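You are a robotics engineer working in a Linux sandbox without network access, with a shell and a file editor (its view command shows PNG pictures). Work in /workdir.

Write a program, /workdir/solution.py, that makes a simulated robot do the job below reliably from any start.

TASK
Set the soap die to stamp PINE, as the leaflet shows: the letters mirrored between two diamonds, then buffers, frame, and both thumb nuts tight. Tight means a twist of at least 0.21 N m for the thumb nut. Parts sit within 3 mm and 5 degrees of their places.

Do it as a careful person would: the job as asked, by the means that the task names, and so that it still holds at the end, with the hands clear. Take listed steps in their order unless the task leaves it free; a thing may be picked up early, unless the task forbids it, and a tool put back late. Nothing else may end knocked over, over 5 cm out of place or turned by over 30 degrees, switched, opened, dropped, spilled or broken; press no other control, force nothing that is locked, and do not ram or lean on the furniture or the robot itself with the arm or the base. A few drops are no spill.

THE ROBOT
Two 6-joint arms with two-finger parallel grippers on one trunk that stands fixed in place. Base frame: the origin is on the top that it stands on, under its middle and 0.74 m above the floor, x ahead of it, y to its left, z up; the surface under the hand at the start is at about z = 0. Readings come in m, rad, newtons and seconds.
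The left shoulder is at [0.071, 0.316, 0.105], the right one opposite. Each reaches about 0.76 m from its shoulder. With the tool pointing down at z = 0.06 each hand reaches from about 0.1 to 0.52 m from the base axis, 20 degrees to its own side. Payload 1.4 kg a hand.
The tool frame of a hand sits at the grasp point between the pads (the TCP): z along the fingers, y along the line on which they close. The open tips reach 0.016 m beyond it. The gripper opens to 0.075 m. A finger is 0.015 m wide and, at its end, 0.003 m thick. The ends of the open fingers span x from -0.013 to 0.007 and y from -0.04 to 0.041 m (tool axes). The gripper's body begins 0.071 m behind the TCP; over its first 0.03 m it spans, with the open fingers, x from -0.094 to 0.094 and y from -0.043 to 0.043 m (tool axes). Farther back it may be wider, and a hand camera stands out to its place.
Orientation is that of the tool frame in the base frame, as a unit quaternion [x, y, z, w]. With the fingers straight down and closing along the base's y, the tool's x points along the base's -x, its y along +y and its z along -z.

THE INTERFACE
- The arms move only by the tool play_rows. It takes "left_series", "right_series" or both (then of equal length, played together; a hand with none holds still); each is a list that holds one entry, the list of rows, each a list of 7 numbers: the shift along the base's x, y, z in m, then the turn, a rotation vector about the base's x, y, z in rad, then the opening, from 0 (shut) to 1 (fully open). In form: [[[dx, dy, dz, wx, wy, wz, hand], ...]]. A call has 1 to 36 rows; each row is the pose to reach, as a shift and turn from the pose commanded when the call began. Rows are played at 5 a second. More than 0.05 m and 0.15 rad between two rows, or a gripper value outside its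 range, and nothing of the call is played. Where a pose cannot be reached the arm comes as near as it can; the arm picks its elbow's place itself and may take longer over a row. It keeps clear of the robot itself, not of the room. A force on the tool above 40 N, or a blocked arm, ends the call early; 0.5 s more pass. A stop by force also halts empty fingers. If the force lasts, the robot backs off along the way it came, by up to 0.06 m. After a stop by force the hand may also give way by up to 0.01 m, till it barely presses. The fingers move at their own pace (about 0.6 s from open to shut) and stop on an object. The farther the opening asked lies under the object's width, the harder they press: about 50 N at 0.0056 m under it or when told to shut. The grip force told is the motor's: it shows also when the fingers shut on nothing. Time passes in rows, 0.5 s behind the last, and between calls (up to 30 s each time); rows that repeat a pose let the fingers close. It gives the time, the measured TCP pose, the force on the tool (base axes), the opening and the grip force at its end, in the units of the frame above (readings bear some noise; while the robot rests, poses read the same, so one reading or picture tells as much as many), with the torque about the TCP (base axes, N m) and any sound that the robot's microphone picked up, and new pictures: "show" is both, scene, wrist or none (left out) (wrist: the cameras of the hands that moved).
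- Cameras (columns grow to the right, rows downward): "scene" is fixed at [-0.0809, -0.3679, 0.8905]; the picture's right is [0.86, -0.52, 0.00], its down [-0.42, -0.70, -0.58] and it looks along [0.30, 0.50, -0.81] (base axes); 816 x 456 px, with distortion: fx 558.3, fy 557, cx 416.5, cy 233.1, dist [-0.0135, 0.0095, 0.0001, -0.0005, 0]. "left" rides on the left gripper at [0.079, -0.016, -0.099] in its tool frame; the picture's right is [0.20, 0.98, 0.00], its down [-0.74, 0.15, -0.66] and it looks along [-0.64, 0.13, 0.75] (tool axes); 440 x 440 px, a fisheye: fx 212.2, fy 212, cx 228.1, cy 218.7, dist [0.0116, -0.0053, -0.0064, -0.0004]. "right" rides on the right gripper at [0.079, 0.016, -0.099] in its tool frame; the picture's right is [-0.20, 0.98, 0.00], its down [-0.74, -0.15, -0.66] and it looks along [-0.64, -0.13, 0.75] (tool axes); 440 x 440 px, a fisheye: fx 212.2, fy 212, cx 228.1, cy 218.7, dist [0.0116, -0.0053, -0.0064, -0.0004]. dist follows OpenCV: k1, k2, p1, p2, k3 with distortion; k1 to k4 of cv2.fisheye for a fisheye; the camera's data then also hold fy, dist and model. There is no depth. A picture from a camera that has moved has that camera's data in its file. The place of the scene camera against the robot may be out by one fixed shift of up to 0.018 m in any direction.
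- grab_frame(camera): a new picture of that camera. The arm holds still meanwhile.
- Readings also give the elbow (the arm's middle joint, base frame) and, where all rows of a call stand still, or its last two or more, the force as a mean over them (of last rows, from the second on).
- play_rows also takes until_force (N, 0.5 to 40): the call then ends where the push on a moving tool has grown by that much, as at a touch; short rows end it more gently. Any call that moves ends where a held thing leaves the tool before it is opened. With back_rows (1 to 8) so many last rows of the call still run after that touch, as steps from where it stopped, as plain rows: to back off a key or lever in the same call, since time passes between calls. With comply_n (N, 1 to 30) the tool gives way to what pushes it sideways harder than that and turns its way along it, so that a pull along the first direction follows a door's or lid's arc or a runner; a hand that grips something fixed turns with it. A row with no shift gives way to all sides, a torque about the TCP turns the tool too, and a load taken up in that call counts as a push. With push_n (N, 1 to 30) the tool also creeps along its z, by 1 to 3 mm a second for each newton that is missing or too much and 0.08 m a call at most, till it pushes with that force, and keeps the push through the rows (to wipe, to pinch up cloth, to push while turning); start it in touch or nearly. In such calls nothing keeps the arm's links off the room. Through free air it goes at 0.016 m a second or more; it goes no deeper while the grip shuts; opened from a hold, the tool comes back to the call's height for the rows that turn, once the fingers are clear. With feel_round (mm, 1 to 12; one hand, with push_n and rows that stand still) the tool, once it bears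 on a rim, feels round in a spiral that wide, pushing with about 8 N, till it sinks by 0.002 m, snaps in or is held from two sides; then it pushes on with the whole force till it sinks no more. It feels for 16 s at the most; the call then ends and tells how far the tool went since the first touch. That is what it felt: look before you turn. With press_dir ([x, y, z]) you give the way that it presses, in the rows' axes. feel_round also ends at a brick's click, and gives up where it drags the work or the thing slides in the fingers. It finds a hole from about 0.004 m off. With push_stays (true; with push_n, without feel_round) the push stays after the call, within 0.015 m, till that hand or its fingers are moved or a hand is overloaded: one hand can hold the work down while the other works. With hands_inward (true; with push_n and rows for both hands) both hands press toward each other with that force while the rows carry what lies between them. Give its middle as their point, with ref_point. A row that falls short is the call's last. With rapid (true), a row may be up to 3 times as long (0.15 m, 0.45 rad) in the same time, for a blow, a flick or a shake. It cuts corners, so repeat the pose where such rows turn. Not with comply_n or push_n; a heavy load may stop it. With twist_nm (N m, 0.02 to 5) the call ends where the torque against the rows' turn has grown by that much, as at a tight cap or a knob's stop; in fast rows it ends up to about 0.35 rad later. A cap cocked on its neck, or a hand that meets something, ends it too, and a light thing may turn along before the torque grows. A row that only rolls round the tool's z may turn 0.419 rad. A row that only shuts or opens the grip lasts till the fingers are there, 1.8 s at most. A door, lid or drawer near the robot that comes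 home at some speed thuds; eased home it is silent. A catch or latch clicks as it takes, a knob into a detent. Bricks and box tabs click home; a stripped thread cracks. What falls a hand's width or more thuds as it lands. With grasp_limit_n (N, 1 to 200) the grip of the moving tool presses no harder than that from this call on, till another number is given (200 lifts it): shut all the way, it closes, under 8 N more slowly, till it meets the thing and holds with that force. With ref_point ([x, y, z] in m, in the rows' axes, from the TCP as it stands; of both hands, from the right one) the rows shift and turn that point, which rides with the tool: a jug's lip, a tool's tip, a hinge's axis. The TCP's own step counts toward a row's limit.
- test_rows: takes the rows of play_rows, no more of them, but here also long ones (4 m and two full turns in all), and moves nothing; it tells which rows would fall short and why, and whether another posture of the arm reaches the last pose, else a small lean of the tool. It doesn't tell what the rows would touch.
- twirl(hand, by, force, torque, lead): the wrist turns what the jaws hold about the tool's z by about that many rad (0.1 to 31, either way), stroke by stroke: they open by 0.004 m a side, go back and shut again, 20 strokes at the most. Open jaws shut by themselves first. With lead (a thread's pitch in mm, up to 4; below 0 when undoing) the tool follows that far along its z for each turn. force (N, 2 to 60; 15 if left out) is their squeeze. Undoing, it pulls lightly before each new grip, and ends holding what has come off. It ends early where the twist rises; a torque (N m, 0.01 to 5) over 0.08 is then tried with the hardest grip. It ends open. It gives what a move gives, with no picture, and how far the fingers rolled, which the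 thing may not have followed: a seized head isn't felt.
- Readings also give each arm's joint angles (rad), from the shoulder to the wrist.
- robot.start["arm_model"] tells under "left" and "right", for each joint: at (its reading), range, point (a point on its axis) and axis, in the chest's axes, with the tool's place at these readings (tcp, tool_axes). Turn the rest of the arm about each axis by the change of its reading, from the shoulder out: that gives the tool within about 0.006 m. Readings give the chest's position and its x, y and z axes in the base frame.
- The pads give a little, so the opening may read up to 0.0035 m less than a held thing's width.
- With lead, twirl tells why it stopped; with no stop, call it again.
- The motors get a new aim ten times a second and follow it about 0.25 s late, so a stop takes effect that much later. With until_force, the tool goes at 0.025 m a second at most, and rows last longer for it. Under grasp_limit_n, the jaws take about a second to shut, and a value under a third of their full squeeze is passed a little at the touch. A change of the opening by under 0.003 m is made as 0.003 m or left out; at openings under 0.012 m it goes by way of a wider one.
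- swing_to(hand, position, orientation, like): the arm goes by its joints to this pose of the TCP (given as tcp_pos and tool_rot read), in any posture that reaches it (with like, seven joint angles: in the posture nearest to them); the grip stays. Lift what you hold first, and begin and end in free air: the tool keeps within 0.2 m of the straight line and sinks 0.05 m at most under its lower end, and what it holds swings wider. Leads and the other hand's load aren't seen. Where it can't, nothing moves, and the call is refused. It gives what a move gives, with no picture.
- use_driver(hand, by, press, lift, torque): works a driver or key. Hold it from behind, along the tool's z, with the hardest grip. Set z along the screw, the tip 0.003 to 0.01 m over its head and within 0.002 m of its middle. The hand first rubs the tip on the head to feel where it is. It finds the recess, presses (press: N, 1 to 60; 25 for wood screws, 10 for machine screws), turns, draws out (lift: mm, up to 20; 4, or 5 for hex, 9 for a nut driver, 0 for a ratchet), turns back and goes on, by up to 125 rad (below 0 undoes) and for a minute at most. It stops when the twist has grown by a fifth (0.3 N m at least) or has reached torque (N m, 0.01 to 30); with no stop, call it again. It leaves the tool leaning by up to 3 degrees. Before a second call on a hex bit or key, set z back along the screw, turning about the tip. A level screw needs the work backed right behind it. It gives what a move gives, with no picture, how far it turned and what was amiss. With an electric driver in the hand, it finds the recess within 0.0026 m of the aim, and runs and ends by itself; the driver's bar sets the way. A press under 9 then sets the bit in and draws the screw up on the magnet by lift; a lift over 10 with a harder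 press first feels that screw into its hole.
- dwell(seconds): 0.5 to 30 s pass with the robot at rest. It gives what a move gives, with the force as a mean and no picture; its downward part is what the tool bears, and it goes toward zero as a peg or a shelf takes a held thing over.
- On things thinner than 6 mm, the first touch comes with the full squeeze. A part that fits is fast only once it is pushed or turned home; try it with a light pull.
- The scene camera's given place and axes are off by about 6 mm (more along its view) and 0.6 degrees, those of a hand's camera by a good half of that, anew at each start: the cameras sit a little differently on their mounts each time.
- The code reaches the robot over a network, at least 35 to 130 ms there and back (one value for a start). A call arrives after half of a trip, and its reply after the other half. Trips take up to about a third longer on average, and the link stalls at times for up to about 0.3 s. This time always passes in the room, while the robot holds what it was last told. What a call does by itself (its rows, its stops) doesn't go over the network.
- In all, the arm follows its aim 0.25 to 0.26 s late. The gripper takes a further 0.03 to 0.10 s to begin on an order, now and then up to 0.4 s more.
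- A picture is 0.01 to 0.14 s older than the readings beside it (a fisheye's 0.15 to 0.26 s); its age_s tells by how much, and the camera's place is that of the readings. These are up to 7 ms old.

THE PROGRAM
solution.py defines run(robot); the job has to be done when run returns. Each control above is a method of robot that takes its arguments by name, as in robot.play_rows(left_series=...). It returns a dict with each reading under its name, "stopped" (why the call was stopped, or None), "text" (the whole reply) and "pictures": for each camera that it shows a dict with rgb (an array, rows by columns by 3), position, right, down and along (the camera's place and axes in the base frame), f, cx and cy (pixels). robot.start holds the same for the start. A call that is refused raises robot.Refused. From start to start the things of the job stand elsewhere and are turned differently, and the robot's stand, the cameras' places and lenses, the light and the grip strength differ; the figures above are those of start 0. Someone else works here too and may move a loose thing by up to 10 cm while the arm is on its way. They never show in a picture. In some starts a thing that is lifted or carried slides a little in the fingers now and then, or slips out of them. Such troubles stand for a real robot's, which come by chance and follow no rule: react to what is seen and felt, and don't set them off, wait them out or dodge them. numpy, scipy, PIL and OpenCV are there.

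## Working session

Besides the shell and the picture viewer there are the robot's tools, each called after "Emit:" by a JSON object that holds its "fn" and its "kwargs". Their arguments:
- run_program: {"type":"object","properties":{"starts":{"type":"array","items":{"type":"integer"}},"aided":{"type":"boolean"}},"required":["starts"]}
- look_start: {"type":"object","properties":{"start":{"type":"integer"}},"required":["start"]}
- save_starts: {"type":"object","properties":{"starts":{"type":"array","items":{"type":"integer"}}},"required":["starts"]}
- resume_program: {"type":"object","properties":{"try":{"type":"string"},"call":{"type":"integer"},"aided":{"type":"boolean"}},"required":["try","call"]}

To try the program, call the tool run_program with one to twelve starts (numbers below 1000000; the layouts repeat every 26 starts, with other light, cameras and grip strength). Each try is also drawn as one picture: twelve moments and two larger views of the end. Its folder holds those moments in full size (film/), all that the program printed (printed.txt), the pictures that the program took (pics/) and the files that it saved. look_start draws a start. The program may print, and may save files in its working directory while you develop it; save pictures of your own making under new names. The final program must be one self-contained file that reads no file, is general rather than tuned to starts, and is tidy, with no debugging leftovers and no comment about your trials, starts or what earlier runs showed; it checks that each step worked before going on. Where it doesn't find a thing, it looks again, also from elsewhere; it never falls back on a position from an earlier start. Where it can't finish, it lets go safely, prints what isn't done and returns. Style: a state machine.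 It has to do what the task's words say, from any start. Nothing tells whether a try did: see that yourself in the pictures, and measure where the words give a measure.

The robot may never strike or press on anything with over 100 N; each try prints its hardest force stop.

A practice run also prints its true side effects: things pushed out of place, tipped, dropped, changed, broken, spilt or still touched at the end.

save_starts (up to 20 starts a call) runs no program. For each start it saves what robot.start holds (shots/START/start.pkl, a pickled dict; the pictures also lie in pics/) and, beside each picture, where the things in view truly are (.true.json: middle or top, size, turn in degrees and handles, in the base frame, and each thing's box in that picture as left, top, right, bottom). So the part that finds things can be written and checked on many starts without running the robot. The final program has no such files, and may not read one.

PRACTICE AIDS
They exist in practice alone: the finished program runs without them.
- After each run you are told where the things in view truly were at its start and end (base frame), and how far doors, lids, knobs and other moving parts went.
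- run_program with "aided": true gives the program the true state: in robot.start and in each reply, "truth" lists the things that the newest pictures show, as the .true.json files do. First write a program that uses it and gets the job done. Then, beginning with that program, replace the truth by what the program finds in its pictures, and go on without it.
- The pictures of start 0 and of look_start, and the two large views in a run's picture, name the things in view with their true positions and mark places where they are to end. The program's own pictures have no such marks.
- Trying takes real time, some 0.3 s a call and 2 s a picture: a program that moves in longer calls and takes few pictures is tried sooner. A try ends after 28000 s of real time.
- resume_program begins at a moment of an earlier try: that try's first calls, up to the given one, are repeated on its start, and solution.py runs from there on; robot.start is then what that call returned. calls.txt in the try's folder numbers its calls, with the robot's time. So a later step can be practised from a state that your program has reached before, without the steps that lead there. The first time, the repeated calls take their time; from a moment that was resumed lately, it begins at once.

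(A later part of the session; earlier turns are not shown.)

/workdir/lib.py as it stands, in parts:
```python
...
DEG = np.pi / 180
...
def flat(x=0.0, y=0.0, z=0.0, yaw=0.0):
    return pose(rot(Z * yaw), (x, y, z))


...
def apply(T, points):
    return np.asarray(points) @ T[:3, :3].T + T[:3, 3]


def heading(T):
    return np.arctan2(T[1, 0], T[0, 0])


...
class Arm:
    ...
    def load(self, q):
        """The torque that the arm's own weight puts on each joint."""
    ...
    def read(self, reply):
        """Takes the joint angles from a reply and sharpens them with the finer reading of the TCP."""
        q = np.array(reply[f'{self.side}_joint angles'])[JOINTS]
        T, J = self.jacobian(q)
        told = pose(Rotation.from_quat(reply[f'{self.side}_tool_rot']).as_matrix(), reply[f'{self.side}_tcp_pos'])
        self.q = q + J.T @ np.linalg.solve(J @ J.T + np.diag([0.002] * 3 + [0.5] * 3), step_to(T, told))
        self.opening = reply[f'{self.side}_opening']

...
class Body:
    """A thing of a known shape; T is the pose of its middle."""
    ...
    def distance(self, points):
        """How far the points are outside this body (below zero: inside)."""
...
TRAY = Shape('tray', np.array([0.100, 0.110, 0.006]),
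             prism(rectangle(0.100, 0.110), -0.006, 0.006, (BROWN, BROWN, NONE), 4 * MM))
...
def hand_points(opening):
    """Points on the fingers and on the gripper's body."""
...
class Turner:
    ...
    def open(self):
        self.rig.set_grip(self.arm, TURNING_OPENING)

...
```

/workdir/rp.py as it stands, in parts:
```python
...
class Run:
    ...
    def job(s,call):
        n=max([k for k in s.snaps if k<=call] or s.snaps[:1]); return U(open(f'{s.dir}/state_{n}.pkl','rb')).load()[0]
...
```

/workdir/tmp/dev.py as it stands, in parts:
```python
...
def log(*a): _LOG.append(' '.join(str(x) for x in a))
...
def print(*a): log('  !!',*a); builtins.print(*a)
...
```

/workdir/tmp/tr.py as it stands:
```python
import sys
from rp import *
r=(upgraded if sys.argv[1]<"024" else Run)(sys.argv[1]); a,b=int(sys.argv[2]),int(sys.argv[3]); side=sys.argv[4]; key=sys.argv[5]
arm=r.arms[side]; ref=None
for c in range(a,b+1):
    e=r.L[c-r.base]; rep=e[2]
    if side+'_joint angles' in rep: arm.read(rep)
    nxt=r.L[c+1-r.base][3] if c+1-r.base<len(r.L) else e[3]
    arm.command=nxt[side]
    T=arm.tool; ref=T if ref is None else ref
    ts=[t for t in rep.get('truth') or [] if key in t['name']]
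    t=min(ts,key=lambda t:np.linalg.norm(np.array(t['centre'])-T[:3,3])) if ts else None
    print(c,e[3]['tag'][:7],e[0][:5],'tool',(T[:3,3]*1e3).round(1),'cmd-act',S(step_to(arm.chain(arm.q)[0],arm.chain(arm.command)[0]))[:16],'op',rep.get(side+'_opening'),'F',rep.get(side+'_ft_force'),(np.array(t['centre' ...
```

View /workdir/tmp/s.png

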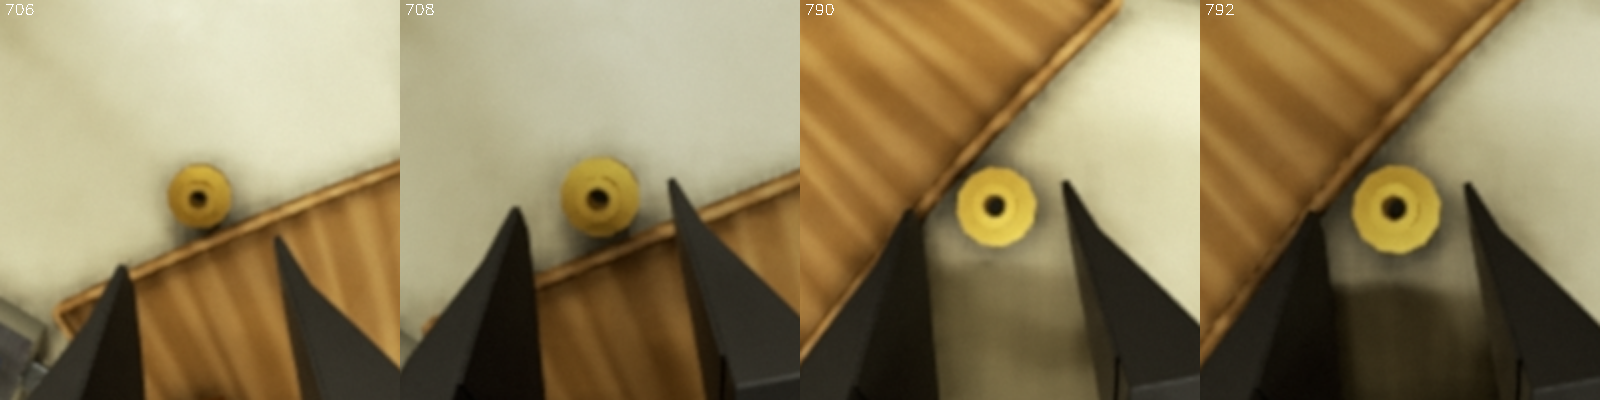

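```bash
cd /workdir && cat > tmp/c5.py <<'EOF'
from rp import *
r=Run('027_start77'); j=r.job(700); tray=j.scene.marks[TRAY]; print('model tray',tray.place*1e3,heading(tray.T)/DEG)
for c,side in ((712,'right'),(732,'right'),(753,'left'),(774,'right'),(791,'right')):
    arm=r.arms[side]; arm.read(r.L[c][2]); arm.command=r.L[c+1][3][side]; T=arm.tool
    P=apply(T,hand_points(arm.opening)); tt=[t for k in range(c-8,c) for t in r.L[k][2].get('truth') or [] if 'tray' in t['name']][-1]
    true=Body(TRAY,flat(*tt['centre'],tt['yaw']*DEG)); d=true.distance(P); k=np.argmin(d)
    print(c,'tcp',T[:3,3]*1e3,'low %.1f'%(P[:,2].min()*1e3),hand_points(arm.opening)[np.argmin(P[:,2])]*1e3,'true tray %.1f'%(d.min()*1e3),hand_points(arm.opening)[k]*1e3,'model %.1f'%(tray.distance(P).min()*1e3),'axes z',T[2,:3],tt['size'],tt['centre'])
EOF
./py tmp/c5.py; echo; grep -vE "felt" runs/027_start66/log.txt | sed -n '/right buf/,$p' | cut -c1-170 | head -14; grep -vE "felt" runs/027_start66/log.txt | tail -8 | cut -c1-170
```

```text
model tray [231.   27.7   6. ] 56.23799037375189

426 633s right buf examine buffer [422,-353,14] lean 0 0.70/78 True [([421, -354, 14], -58.0, 0)]
428 633s right buf plan right final cost 0.8 lean -180 x -0 [422,-353,14]->[440,-197,26] tilt 180->180 j6 5 31
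433 641s right buf reach -0.3 0.5 -0.3 0.4 0.1 -0.0 0.81/37 moved 0.7 -0.7 -0.8 -0.5 1.7 0.1
436 646s right buf grasp held -0.2 0.0 0.4 0.0 0.6 0.0 0.85/37 open 0.0192 F 13.1
     held 437 0.6 0.1 0.6 0.0 0.5 -0.0 0.50/25 | slid -0.3 -0.1 2.5 -0.0 -4.3 -0.0 0.64/25  tz 1 tilt 0
     held 439 -0.8 -0.0 3.6 -0.0 -3.5 -0.0 0.45/25 | slid -0.8 -0.0 3.6 -0.0 -3.5 -0.0 0.64/25 ADOPTED tz 3 tilt 2
     held 441 -0.9 -0.1 3.6 -0.0 -3.6 -0.0 0.64/25 | slid -1.3 -0.1 4.4 -0.0 -5.5 -0.0 0.67/25  tz 3 tilt 1
441 652s right buf aim miss -0.4 0.5 38.3 -0.2 -1.1 -0.1
  !! right buffer: right hand out of reach, approached as far as the arm can
443 654s right buf feel_height FAILED 0.63/240 off -0.1 -0.7 0.0 0.0 0.0 -0.2
  !! right buffer: there is no place to put the part down
444 655s right buf recover FAILED 0.63/240 off -0.1 -0.7 0.0 0.0 0.0 -0.2
  !! right buffer: there is no place to put the part down
445 657s right buf recover FAILED 0.63/240 off -0.1 -0.7 0.0 0.0 0.0 -0.2
  !! right buffer: there is no place to put the part down
456 675s right buf recover FAILED 0.63/240 off -0.1 -0.7 0.0 0.0 0.0 -0.2
  !! right buffer: there is no place to put the part down
457 677s right buf recover 
461 683s right buf let_go FAILED 0.63/240 off -0.1 -0.7 0.0 0.0 0.0 -0.2
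  !! Not done: right buffer, frame, left thumb nut, right thumb nut, tightening the left thumb nut, tightening the right thumb nut.
461 683s right buf report 
real 715 s, cpu 22 s pics 130Traceback (most recent call last):
  File "/workdir/tmp/c5.py", line 5, in <module>
    P=apply(T,hand_points(arm.opening)); tt=[t for k in range(c-8,c) for t in r.L[k][2].get('truth') or [] if 'tray' in t['name']][-1]
                                            ~~~~~~~~~~~~~~~~~~~~~~~~~~~~~~~~~~~~~~~~~~~~~~~~~~~~~~~~~~~~~~~~~~~~~~~~~~~~~~~~~~~~~~^^^^
IndexError: list index out of range
```

```bash
cd /workdir && grep -vE "felt|dab|  held" runs/027_start55/log.txt | sed -n '/right thu reach_nut/,$p' | cut -c1-170 | head -20; echo; grep -vE "felt|dab" runs/027_start55/log.txt | sed -n '/DROP left thumb/,$p' | cut -c1-170 | head -44
```

```text
DROP left thumb nut [305,-57,61]
  !! left thumb nut: the part has slipped out
585 910s left thum carry FAILED 0.73/92 off 0.2 -0.4 0.2 -0.1 -0.2 0.7
586 913s left thum recover 
589 917s left thum search ['[248,-625,8]', '[246,-30,7]']
595 924s left thum examine thumb nut [246,-28,7] lean 179 0.71/207 True [([305, -54, 60], 113.0, 43)]
  !! left thumb nut: there is no way to take the part
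595 924s left thum plan FAILED 0.27/196 off 0.6 3.7 -3.0 -2.1 2.3 -3.5
595 924s left thum recover 
602 948s left thum examine thumb nut [241,-620,15] lean 0 0.81/182 True [([240, -619, 16], -87.0, 0)]
604 948s left thum plan right final cost 0.0 lean -0 x 0 [241,-620,15]->[320,-151,45] tilt 0->0 j6 28 -29
609 956s left thum reach 0.5 0.7 -0.3 0.2 -0.0 0.1 0.81/92 moved -0.7 -0.2 0.1 -0.1 0.0 -0.1
612 960s left thum grasp held -0.4 0.0 -0.7 0.0 -0.3 0.0 0.79/92 open 0.0287 F 55.0
     held 613 -0.4 0.1 -0.7 0.0 -0.2 -0.0 0.85/55 | slid -0.0 0.1 -1.1 0.0 0.2 -0.0 0.86/55  tz 0 tilt 0
     held 615 -0.3 0.0 -0.7 -0.0 -0.2 -0.0 0.67/55 | slid 0.1 0.1 -1.2 -0.0 0.3 -0.0 0.68/55  tz -0 tilt 1
     held 617 -0.4 0.0 -0.7 -0.0 -0.2 -0.0 0.72/55 | slid -0.3 0.0 -0.8 -0.0 -0.1 -0.0 0.72/55  tz 10 tilt 1
617 969s left thum aim miss 1.1 0.7 19.0 -0.0 -0.0 -0.0
     held 623 -0.9 -0.0 -0.0 -0.0 -0.2 -0.0 0.64/55 | slid -0.5 0.0 -0.5 0.0 0.0 -0.0 0.65/55  tz 11 tilt 1
646 1001s left thum start_thread 
647 1001s left thum check 0.82/92 off 0.1 -0.0 2.1 -1.5 -0.8 0.2 [([320, -148, 74], 65.0, 1)]
681 1040s right thu search ['[245,-27,12]']
688 1054s right thu examine thumb nut [245,-28,9] lean 180 0.67/206 True [([320, -150, 52], -139.0, 0)]
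693 1069s right thu plan left RELAY cost 22.6 lean -158 x -6 [245,-28,9]->[160,80,20] tilt 180->115 j6 -42 29
698 1090s right thu reach -0.4 0.6 0.9 0.1 0.1 0.2 0.60/96 moved -0.7 0.0 0.3 -0.3 -0.7 0.1
701 1094s right thu grasp held -0.7 0.0 0.2 0.0 -0.0 0.0 0.55/96 open 0.0279 F 55.2
     held 702 -0.3 -0.1 0.4 -0.0 -0.8 -0.0 0.49/73 | slid -0.9 -0.0 1.6 0.0 -4.0 0.0 0.54/70  tz -2 tilt 173
     held 704 -0.3 -0.0 0.5 -0.1 -0.7 -0.0 0.62/72 | slid -1.4 0.1 2.1 -0.0 -2.7 0.0 0.71/73  tz -3 tilt 116
708 1107s right thu lay_down [([178, 65, 8], 38.0, 180)]
714 1115s right thu examine thumb nut [178,64,7] lean 0 0.69/184 True [([178, 65, 8], 38.0, 180)]
717 1119s right thu plan right final cost 0.1 lean -0 x 0 [178,64,7]->[320,-351,45] tilt 0->0 j6 -2 42
  !! right thumb nut: the part is not where it was
721 1127s right thu reach FAILED 0.42/90 off -0.6 -1.5 -0.1 0.0 0.0 -2.4
722 1129s right thu recover 
726 1140s right thu search ['[177,65,7]']
732 1147s right thu examine thumb nut [178,64,5] lean 0 0.77/182 True [([178, 65, 8], 38.0, 180)]
735 1151s right thu plan right final cost 0.1 lean -0 x 0 [178,64,5]->[320,-351,45] tilt 0->0 j6 2 42
740 1161s right thu reach 0.2 0.3 -0.7 -0.3 0.1 0.2 0.61/92 moved 0.7 -0.6 -0.3 -0.0 0.0 2.2
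743 1165s right thu grasp held 2.1 0.0 -0.7 0.0 -0.2 0.0 0.58/92 open 0.0289 F 55.3
     held 744 1.8 0.3 -0.6 0.1 0.1 0.0 0.65/56 | slid 0.3 0.2 1.5 0.1 -0.6 0.0 0.69/56  tz 3 tilt 180
     held 746 1.9 0.3 -0.5 0.1 0.2 0.0 0.62/56 | slid 0.1 0.1 1.8 0.1 -0.8 0.0 0.68/56  tz 2 tilt 179
     held 748 2.0 0.2 -0.6 0.1 0.3 0.0 0.63/56 | slid -0.1 0.1 2.1 0.1 -0.9 -0.0 0.72/56  tz 3 tilt 179
748 1173s right thu aim miss -0.6 0.5 17.8 0.2 0.1 0.3
     held 754 3.2 0.5 -2.2 0.1 0.9 -0.0 0.55/54 | slid 0.8 0.4 0.9 0.1 0.1 0.0 0.72/56  tz 1 tilt 179
     held 765 3.0 0.6 -2.3 0.1 0.9 0.0 0.58/56 | slid 1.2 0.4 0.5 0.1 0.6 0.0 0.68/56  tz 1 tilt 179
```

```bash
cd /workdir && python3 - <<'EOF'
import pickle
L=pickle.load(open('runs/027_start66/log.pkl','rb'))
for c in (441,442,443):
    r=L[c][2]; print(c,L[c][0],[ (k,v) for k,v in r.items() if 'reach' in k or k=='stopped'],r.get('right_joint angles'),r.get('right_tcp_pos'),L[c][3]['right'].round(3))
print(L[0][2]['arm_model']['right']['range'])
EOF
grep -vE "felt|dab|aim|check" runs/027_start76/log.txt | sed -n '/DROP diamond/,/left buff/p' | cut -c1-170 | head -70
```

```text
441 grab_frame [('stopped', None)] None None [0.181 0.794 0.907 1.559 1.527 0.537]
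442 play_rows [('stopped', None), ('right hand out of reach, approached as far as the arm can', 'row 2 (row 2: joint 4 at its end (1 is at the shoulder); short by 0.01 m and 0.035 rad)')] [0.183, 0.768, 0.0, 0.951, 1.527, 1.532, 0.543] [0.44, -0.1998, 0.0845] [0.181 0.794 0.907 1.559 1.527 0.537]
443 swing_to [('stopped', None)] [0.183, 0.766, 0.0, 0.951, 1.529, 1.532, 0.543] [0.4399, -0.1997, 0.0846] [0.184 0.767 0.951 1.528 1.533 0.542]
[[-2.58309, 3.01942], [-1.53589, 2.05949], [0.0, 0.0], [0.03491, 3.05433], [-1.53589, 1.53589], [0.03491, 3.10669], [-2.05949, 2.05949]]
DROP diamond in pocket 6 [223,74,62]
  !! diamond in pocket 6: the part has slipped out
348 594s diamond i carry FAILED 0.78/80 off 0.1 -0.1 0.1 0.1 -0.1 -0.4
349 598s diamond i recover 
352 602s diamond i search ['[225,80,16]']
370 626s diamond i examine diamond [228,79,11] lean 91 0.72/508 True [([229, 81, 11], -157.0, 90)]
372 626s diamond i plan left RELAY cost 13.1 lean 68 x 13 [228,79,11]->[220,120,20] tilt 91->25 j6 53 64
  !! diamond in pocket 6: stopped in row 4 (left hand): the force on the tool passed its limit at 40 N (the readings are from after the stop); the commanded pose is now t
378 640s diamond i reach FAILED 0.86/70 off 0.7 0.9 -0.0 1.7 1.6 -0.1
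379 642s diamond i recover 
382 670s diamond i plan right RELAY cost 14.9 lean 90 x 14 [229,81,11]->[320,-360,14] tilt 97->90 j6 36 -1
388 682s diamond i reach -0.3 0.5 1.0 0.0 -0.2 0.2 0.91/70 moved -0.5 -0.9 0.3 -1.3 0.1 -0.4
391 686s diamond i grasp held -0.7 0.0 0.6 0.0 -0.0 0.0 0.89/70 open 0.0294 F 56.7
     held 392 -0.6 -0.0 0.6 0.1 0.2 -0.1 0.84/37 | slid -0.5 -0.0 0.4 0.1 2.4 -0.0 0.85/37  tz -0 tilt 87
     held 394 -0.6 0.0 0.7 -0.0 0.0 0.0 0.95/37 | slid -0.9 -0.0 1.1 -0.0 1.2 0.0 0.96/37  tz 0 tilt 82
398 700s diamond i lay_down [([322, -362, 11], 166.0, 90)]
416 724s diamond i examine diamond [321,-362,11] lean 93 0.72/468 True [([322, -362, 11], 166.0, 90)]
422 724s diamond i plan right RELAY cost 15.9 lean -68 x -13 [321,-362,11]->[220,20,20] tilt 93->25 j6 -2 54
429 740s diamond i reach -0.0 -0.3 0.3 -0.3 0.0 0.4 0.77/70 moved -0.3 0.5 0.7 4.4 3.2 -0.3
432 745s diamond i grasp held -0.3 0.0 0.5 0.0 -0.5 0.0 0.84/70 open 0.0296 F 56.5
     held 433 -0.4 -0.2 0.4 0.0 -0.9 0.1 0.74/38 | slid 2.1 -0.1 -2.9 0.0 -3.9 0.1 0.83/38  tz -1 tilt 79
     held 435 -0.5 -0.2 0.4 -0.0 -0.9 0.1 0.74/38 | slid 1.7 -0.1 -3.0 -0.0 -2.4 0.1 0.86/37  tz -1 tilt 21
  !! diamond in pocket 6: right hand out of reach, approached as far as the arm can
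438 755s diamond i lay_down FAILED 0.67/38 off -6.6 -1.7 2.3 2.3 -8.7 0.2
440 758s diamond i recover 
     held 441 -0.0 -0.1 -0.0 0.0 0.1 0.0 0.74/38 | slid 2.4 0.0 -3.8 0.0 -1.5 0.0 0.84/37  tz -1 tilt 22
     held 443 1.3 -0.1 0.3 0.1 0.9 0.0 0.74/39 | slid 3.4 -0.0 -2.8 0.1 -0.4 0.0 0.84/39  tz -1 tilt 18
447 774s diamond i lay_down [([319, -359, 14], -15.0, 0)]
453 782s diamond i examine diamond [319,-360,14] lean 0 0.94/220 True [([319, -359, 14], -15.0, 0)]
455 782s diamond i plan right RELAY cost 13.6 lean -0 x 0 [319,-360,14]->[220,120,17] tilt 0->0 j6 -0 49
460 792s diamond i reach 0.3 -0.6 0.3 -0.0 0.1 -0.0 0.94/110 moved -0.1 0.2 -0.1 -0.3 0.3 -0.5
463 796s diamond i grasp held 0.4 0.0 0.1 0.0 0.1 0.0 0.93/110 open 0.0294 F 57.1
     held 464 0.4 -0.2 0.1 -0.3 0.2 0.1 0.94/72 | slid 0.3 -0.2 0.4 -0.3 0.3 0.1 0.94/72  tz -0 tilt 0
     held 466 0.5 -0.1 0.1 -0.2 0.2 -0.0 0.93/71 | slid 0.7 -0.1 -0.3 -0.1 0.1 -0.0 0.94/72  tz -1 tilt 3
470 810s diamond i lay_down [([220, 119, 14], 15.0, 0)]
473 816s diamond i plan left final cost 1.5 lean -0 x 0 [220,119,14]->[320,84,26] tilt 0->0 j6 56 -45
478 824s diamond i reach -0.2 0.2 -0.0 -0.0 0.1 -0.0 0.96/110 moved 0.5 -1.5 -0.1 0.2 0.0 0.5
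481 828s diamond i grasp held 0.0 0.0 -0.3 0.0 -0.1 0.0 0.94/110 open 0.0294 F 57.4
     held 482 0.0 0.0 -0.3 0.2 -0.2 -0.1 0.91/71 | slid 0.0 0.0 -0.4 0.2 -0.3 -0.1 0.91/71  tz -1 tilt 0
     held 484 -0.1 0.1 -0.2 0.1 -0.6 -0.1 0.90/70 | slid -0.6 0.2 0.4 0.0 -0.7 -0.1 0.92/69  tz -0 tilt 1
     held 486 0.1 0.1 -0.3 -0.0 -0.0 -0.0 0.93/53 | slid -0.2 0.1 0.1 -0.0 0.0 -0.0 0.94/53  tz 0 tilt 1
     held 492 -0.9 0.4 0.9 0.0 0.2 -0.0 0.95/54 | slid -0.4 0.3 0.4 0.0 0.7 -0.0 0.95/54  tz 0 tilt 1
507 873s left buff examine buffer [260,-64,14] lean 0 0.81/78 True [([260, -63, 14], -90.0, 0)]
```

```bash
cd /workdir && ./py tmp/tr.py 027_start76 373 379 left diamond; python3 - <<'EOF'
import pickle,glob
for d in sorted(glob.glob('runs/02[457]_start*')):
    L=pickle.load(open(d+'/log.pkl','rb'))
    for c,e in enumerate(L):
        r=e[2]; t=[v for k,v in r.items() if 'out of reach' in k]+([r['stopped']] if r.get('stopped') and 'twist' not in r['stopped'] and 'torque' not in r['stopped'] else [])
        if t and e[3]['tag']!='run_down': print(d[5:],c,e[3]['tag'],t[0][:120])
EOF
```

```text
373 reach play_ tool [232.2  81.5  82.9] cmd-act 1.8 -0.2 1.1 -0. op 0.05 F [-0.3, 0.6, -0.8] [229  81  11] 90 -157.0
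374 reach grab_ tool [232.2  81.5  82.9] cmd-act 1.8 -0.2 1.1 -0. op None F None [229  81  11] 90 -157.0
375 reach play_ tool [235.2  84.6  42.9] cmd-act 0.4 -1.7 1.0 -0. op 0.05 F [0.6, 0.3, 0.1] [229  81  11] 90 -157.0
376 reach grab_ tool [235.2  84.6  42.9] cmd-act 0.4 -1.7 1.0 -0. op None F None [229  81  11] 90 -157.0
377 reach play_ tool [235.9  83.6  38. ] cmd-act 0.0 0.0 0.0 0.0  op 0.05 F [-0.1, 0.5, 0.2] [229  81  11] 90 -157.0
378 reach swing tool [235.9  83.6  38. ] cmd-act 0.0 0.0 0.0 0.0  op 0.05 F [-0.3, -0.1, 0.6] [229  81  11] 90 -157.0
379 recover play_ tool [236.3  83.6  83. ] cmd-act 0.4 -0.6 0.2 -0. op 0.05 F [0.6, -0.7, -0.5] [229  81  11] 90 -157.0
024_start1 324 carry stopped in row 8 (right hand): the held thing left the tool; the commanded pose is now the measured one
024_start11 473 start_thread stopped in row 10 (left hand): the held thing left the tool; the commanded pose is now the measured one
024_start9 119 grasp stopped in row 6 (left hand): the held thing left the tool; the commanded pose is now the measured one
024_start9 556 start_thread stopped in row 16 (left hand): the held thing left the tool; the commanded pose is now the measured one
025_start1 439 start_thread stopped in row 16 (right hand): the held thing left the tool; the commanded pose is now the measured one
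025_start20 428 grasp stopped in row 5 (right hand): the held thing left the tool; the commanded pose is now the measured one
025_start20 450 grasp stopped in row 9 (right hand): the held thing left the tool; the commanded pose is now the measured one
027_start52 432 grasp stopped in row 6 (left hand): the held thing left the tool; the commanded pose is now the measured one
027_start52 959 grasp stopped in row 8 (right hand): the held thing left the tool; the commanded pose is now the measured one
027_start66 143 carry stopped in row 15 (right hand): the held thing left the tool; the commanded pose is now the measured one
027_start66 180 carry stopped in row 7 (right hand): the held thing left the tool; the commanded pose is now the measured one
027_start66 442 feel_height row 2 (row 2: joint 4 at its end (1 is at the shoulder); short by 0.01 m and 0.035 rad)
027_start66 458 let_go stopped in row 9 (right hand): the force on the tool changed by as much as was asked; the commanded pose now lies on the
027_start74 786 start_thread stopped in row 24 (right hand): the held thing left the tool; the commanded pose is now the measured one
027_start76 197 carry stopped in row 16 (left hand): the held thing left the tool; the commanded pose is now the measured one
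027_start76 327 grasp stopped in row 6 (left hand): the held thing left the tool; the commanded pose is now the measured one
027_start76 377 reach stopped in row 4 (left hand): the force on the tool passed its limit at 40 N (the readings are from after the stop); the
027_start76 437 lay_down row 2 (row 2: the arm would meet the robot's body; short by 0.004 m and 0.0 rad)
027_start77 138 grasp stopped in row 7 (right hand): the held thing left the tool; the commanded pose is now the measured one
027_start77 155 grasp stopped in row 7 (right hand): the held thing left the tool; the commanded pose is now the measured one
027_start77 272 carry stopped in row 16 (right hand): the held thing left the tool; the commanded pose is now the measured one
```

```bash
cd /workdir && ls && wc -l src/*.py
```

```text
__pycache__
build.py
dev0.py
edge0.py
edit.py
exp
glyph0.py
kin.py
lib.py
mk.sh
pics
pics.py
py
replay.py
replay2.py
rp.py
runs
sheet.py
shots
solution.py
src
start0
tmp
vis0.py
    94 src/10_geometry.py
   149 src/20_arm.py
    96 src/30_view.py
   155 src/40_shapes.py
    79 src/45_fit.py
    93 src/50_calibration.py
   259 src/60_finding.py
   213 src/70_motion.py
   270 src/75_grasps.py
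   188 src/80_scene.py
    88 src/85_hands.py
   601 src/90_job.py
  2285 total
```

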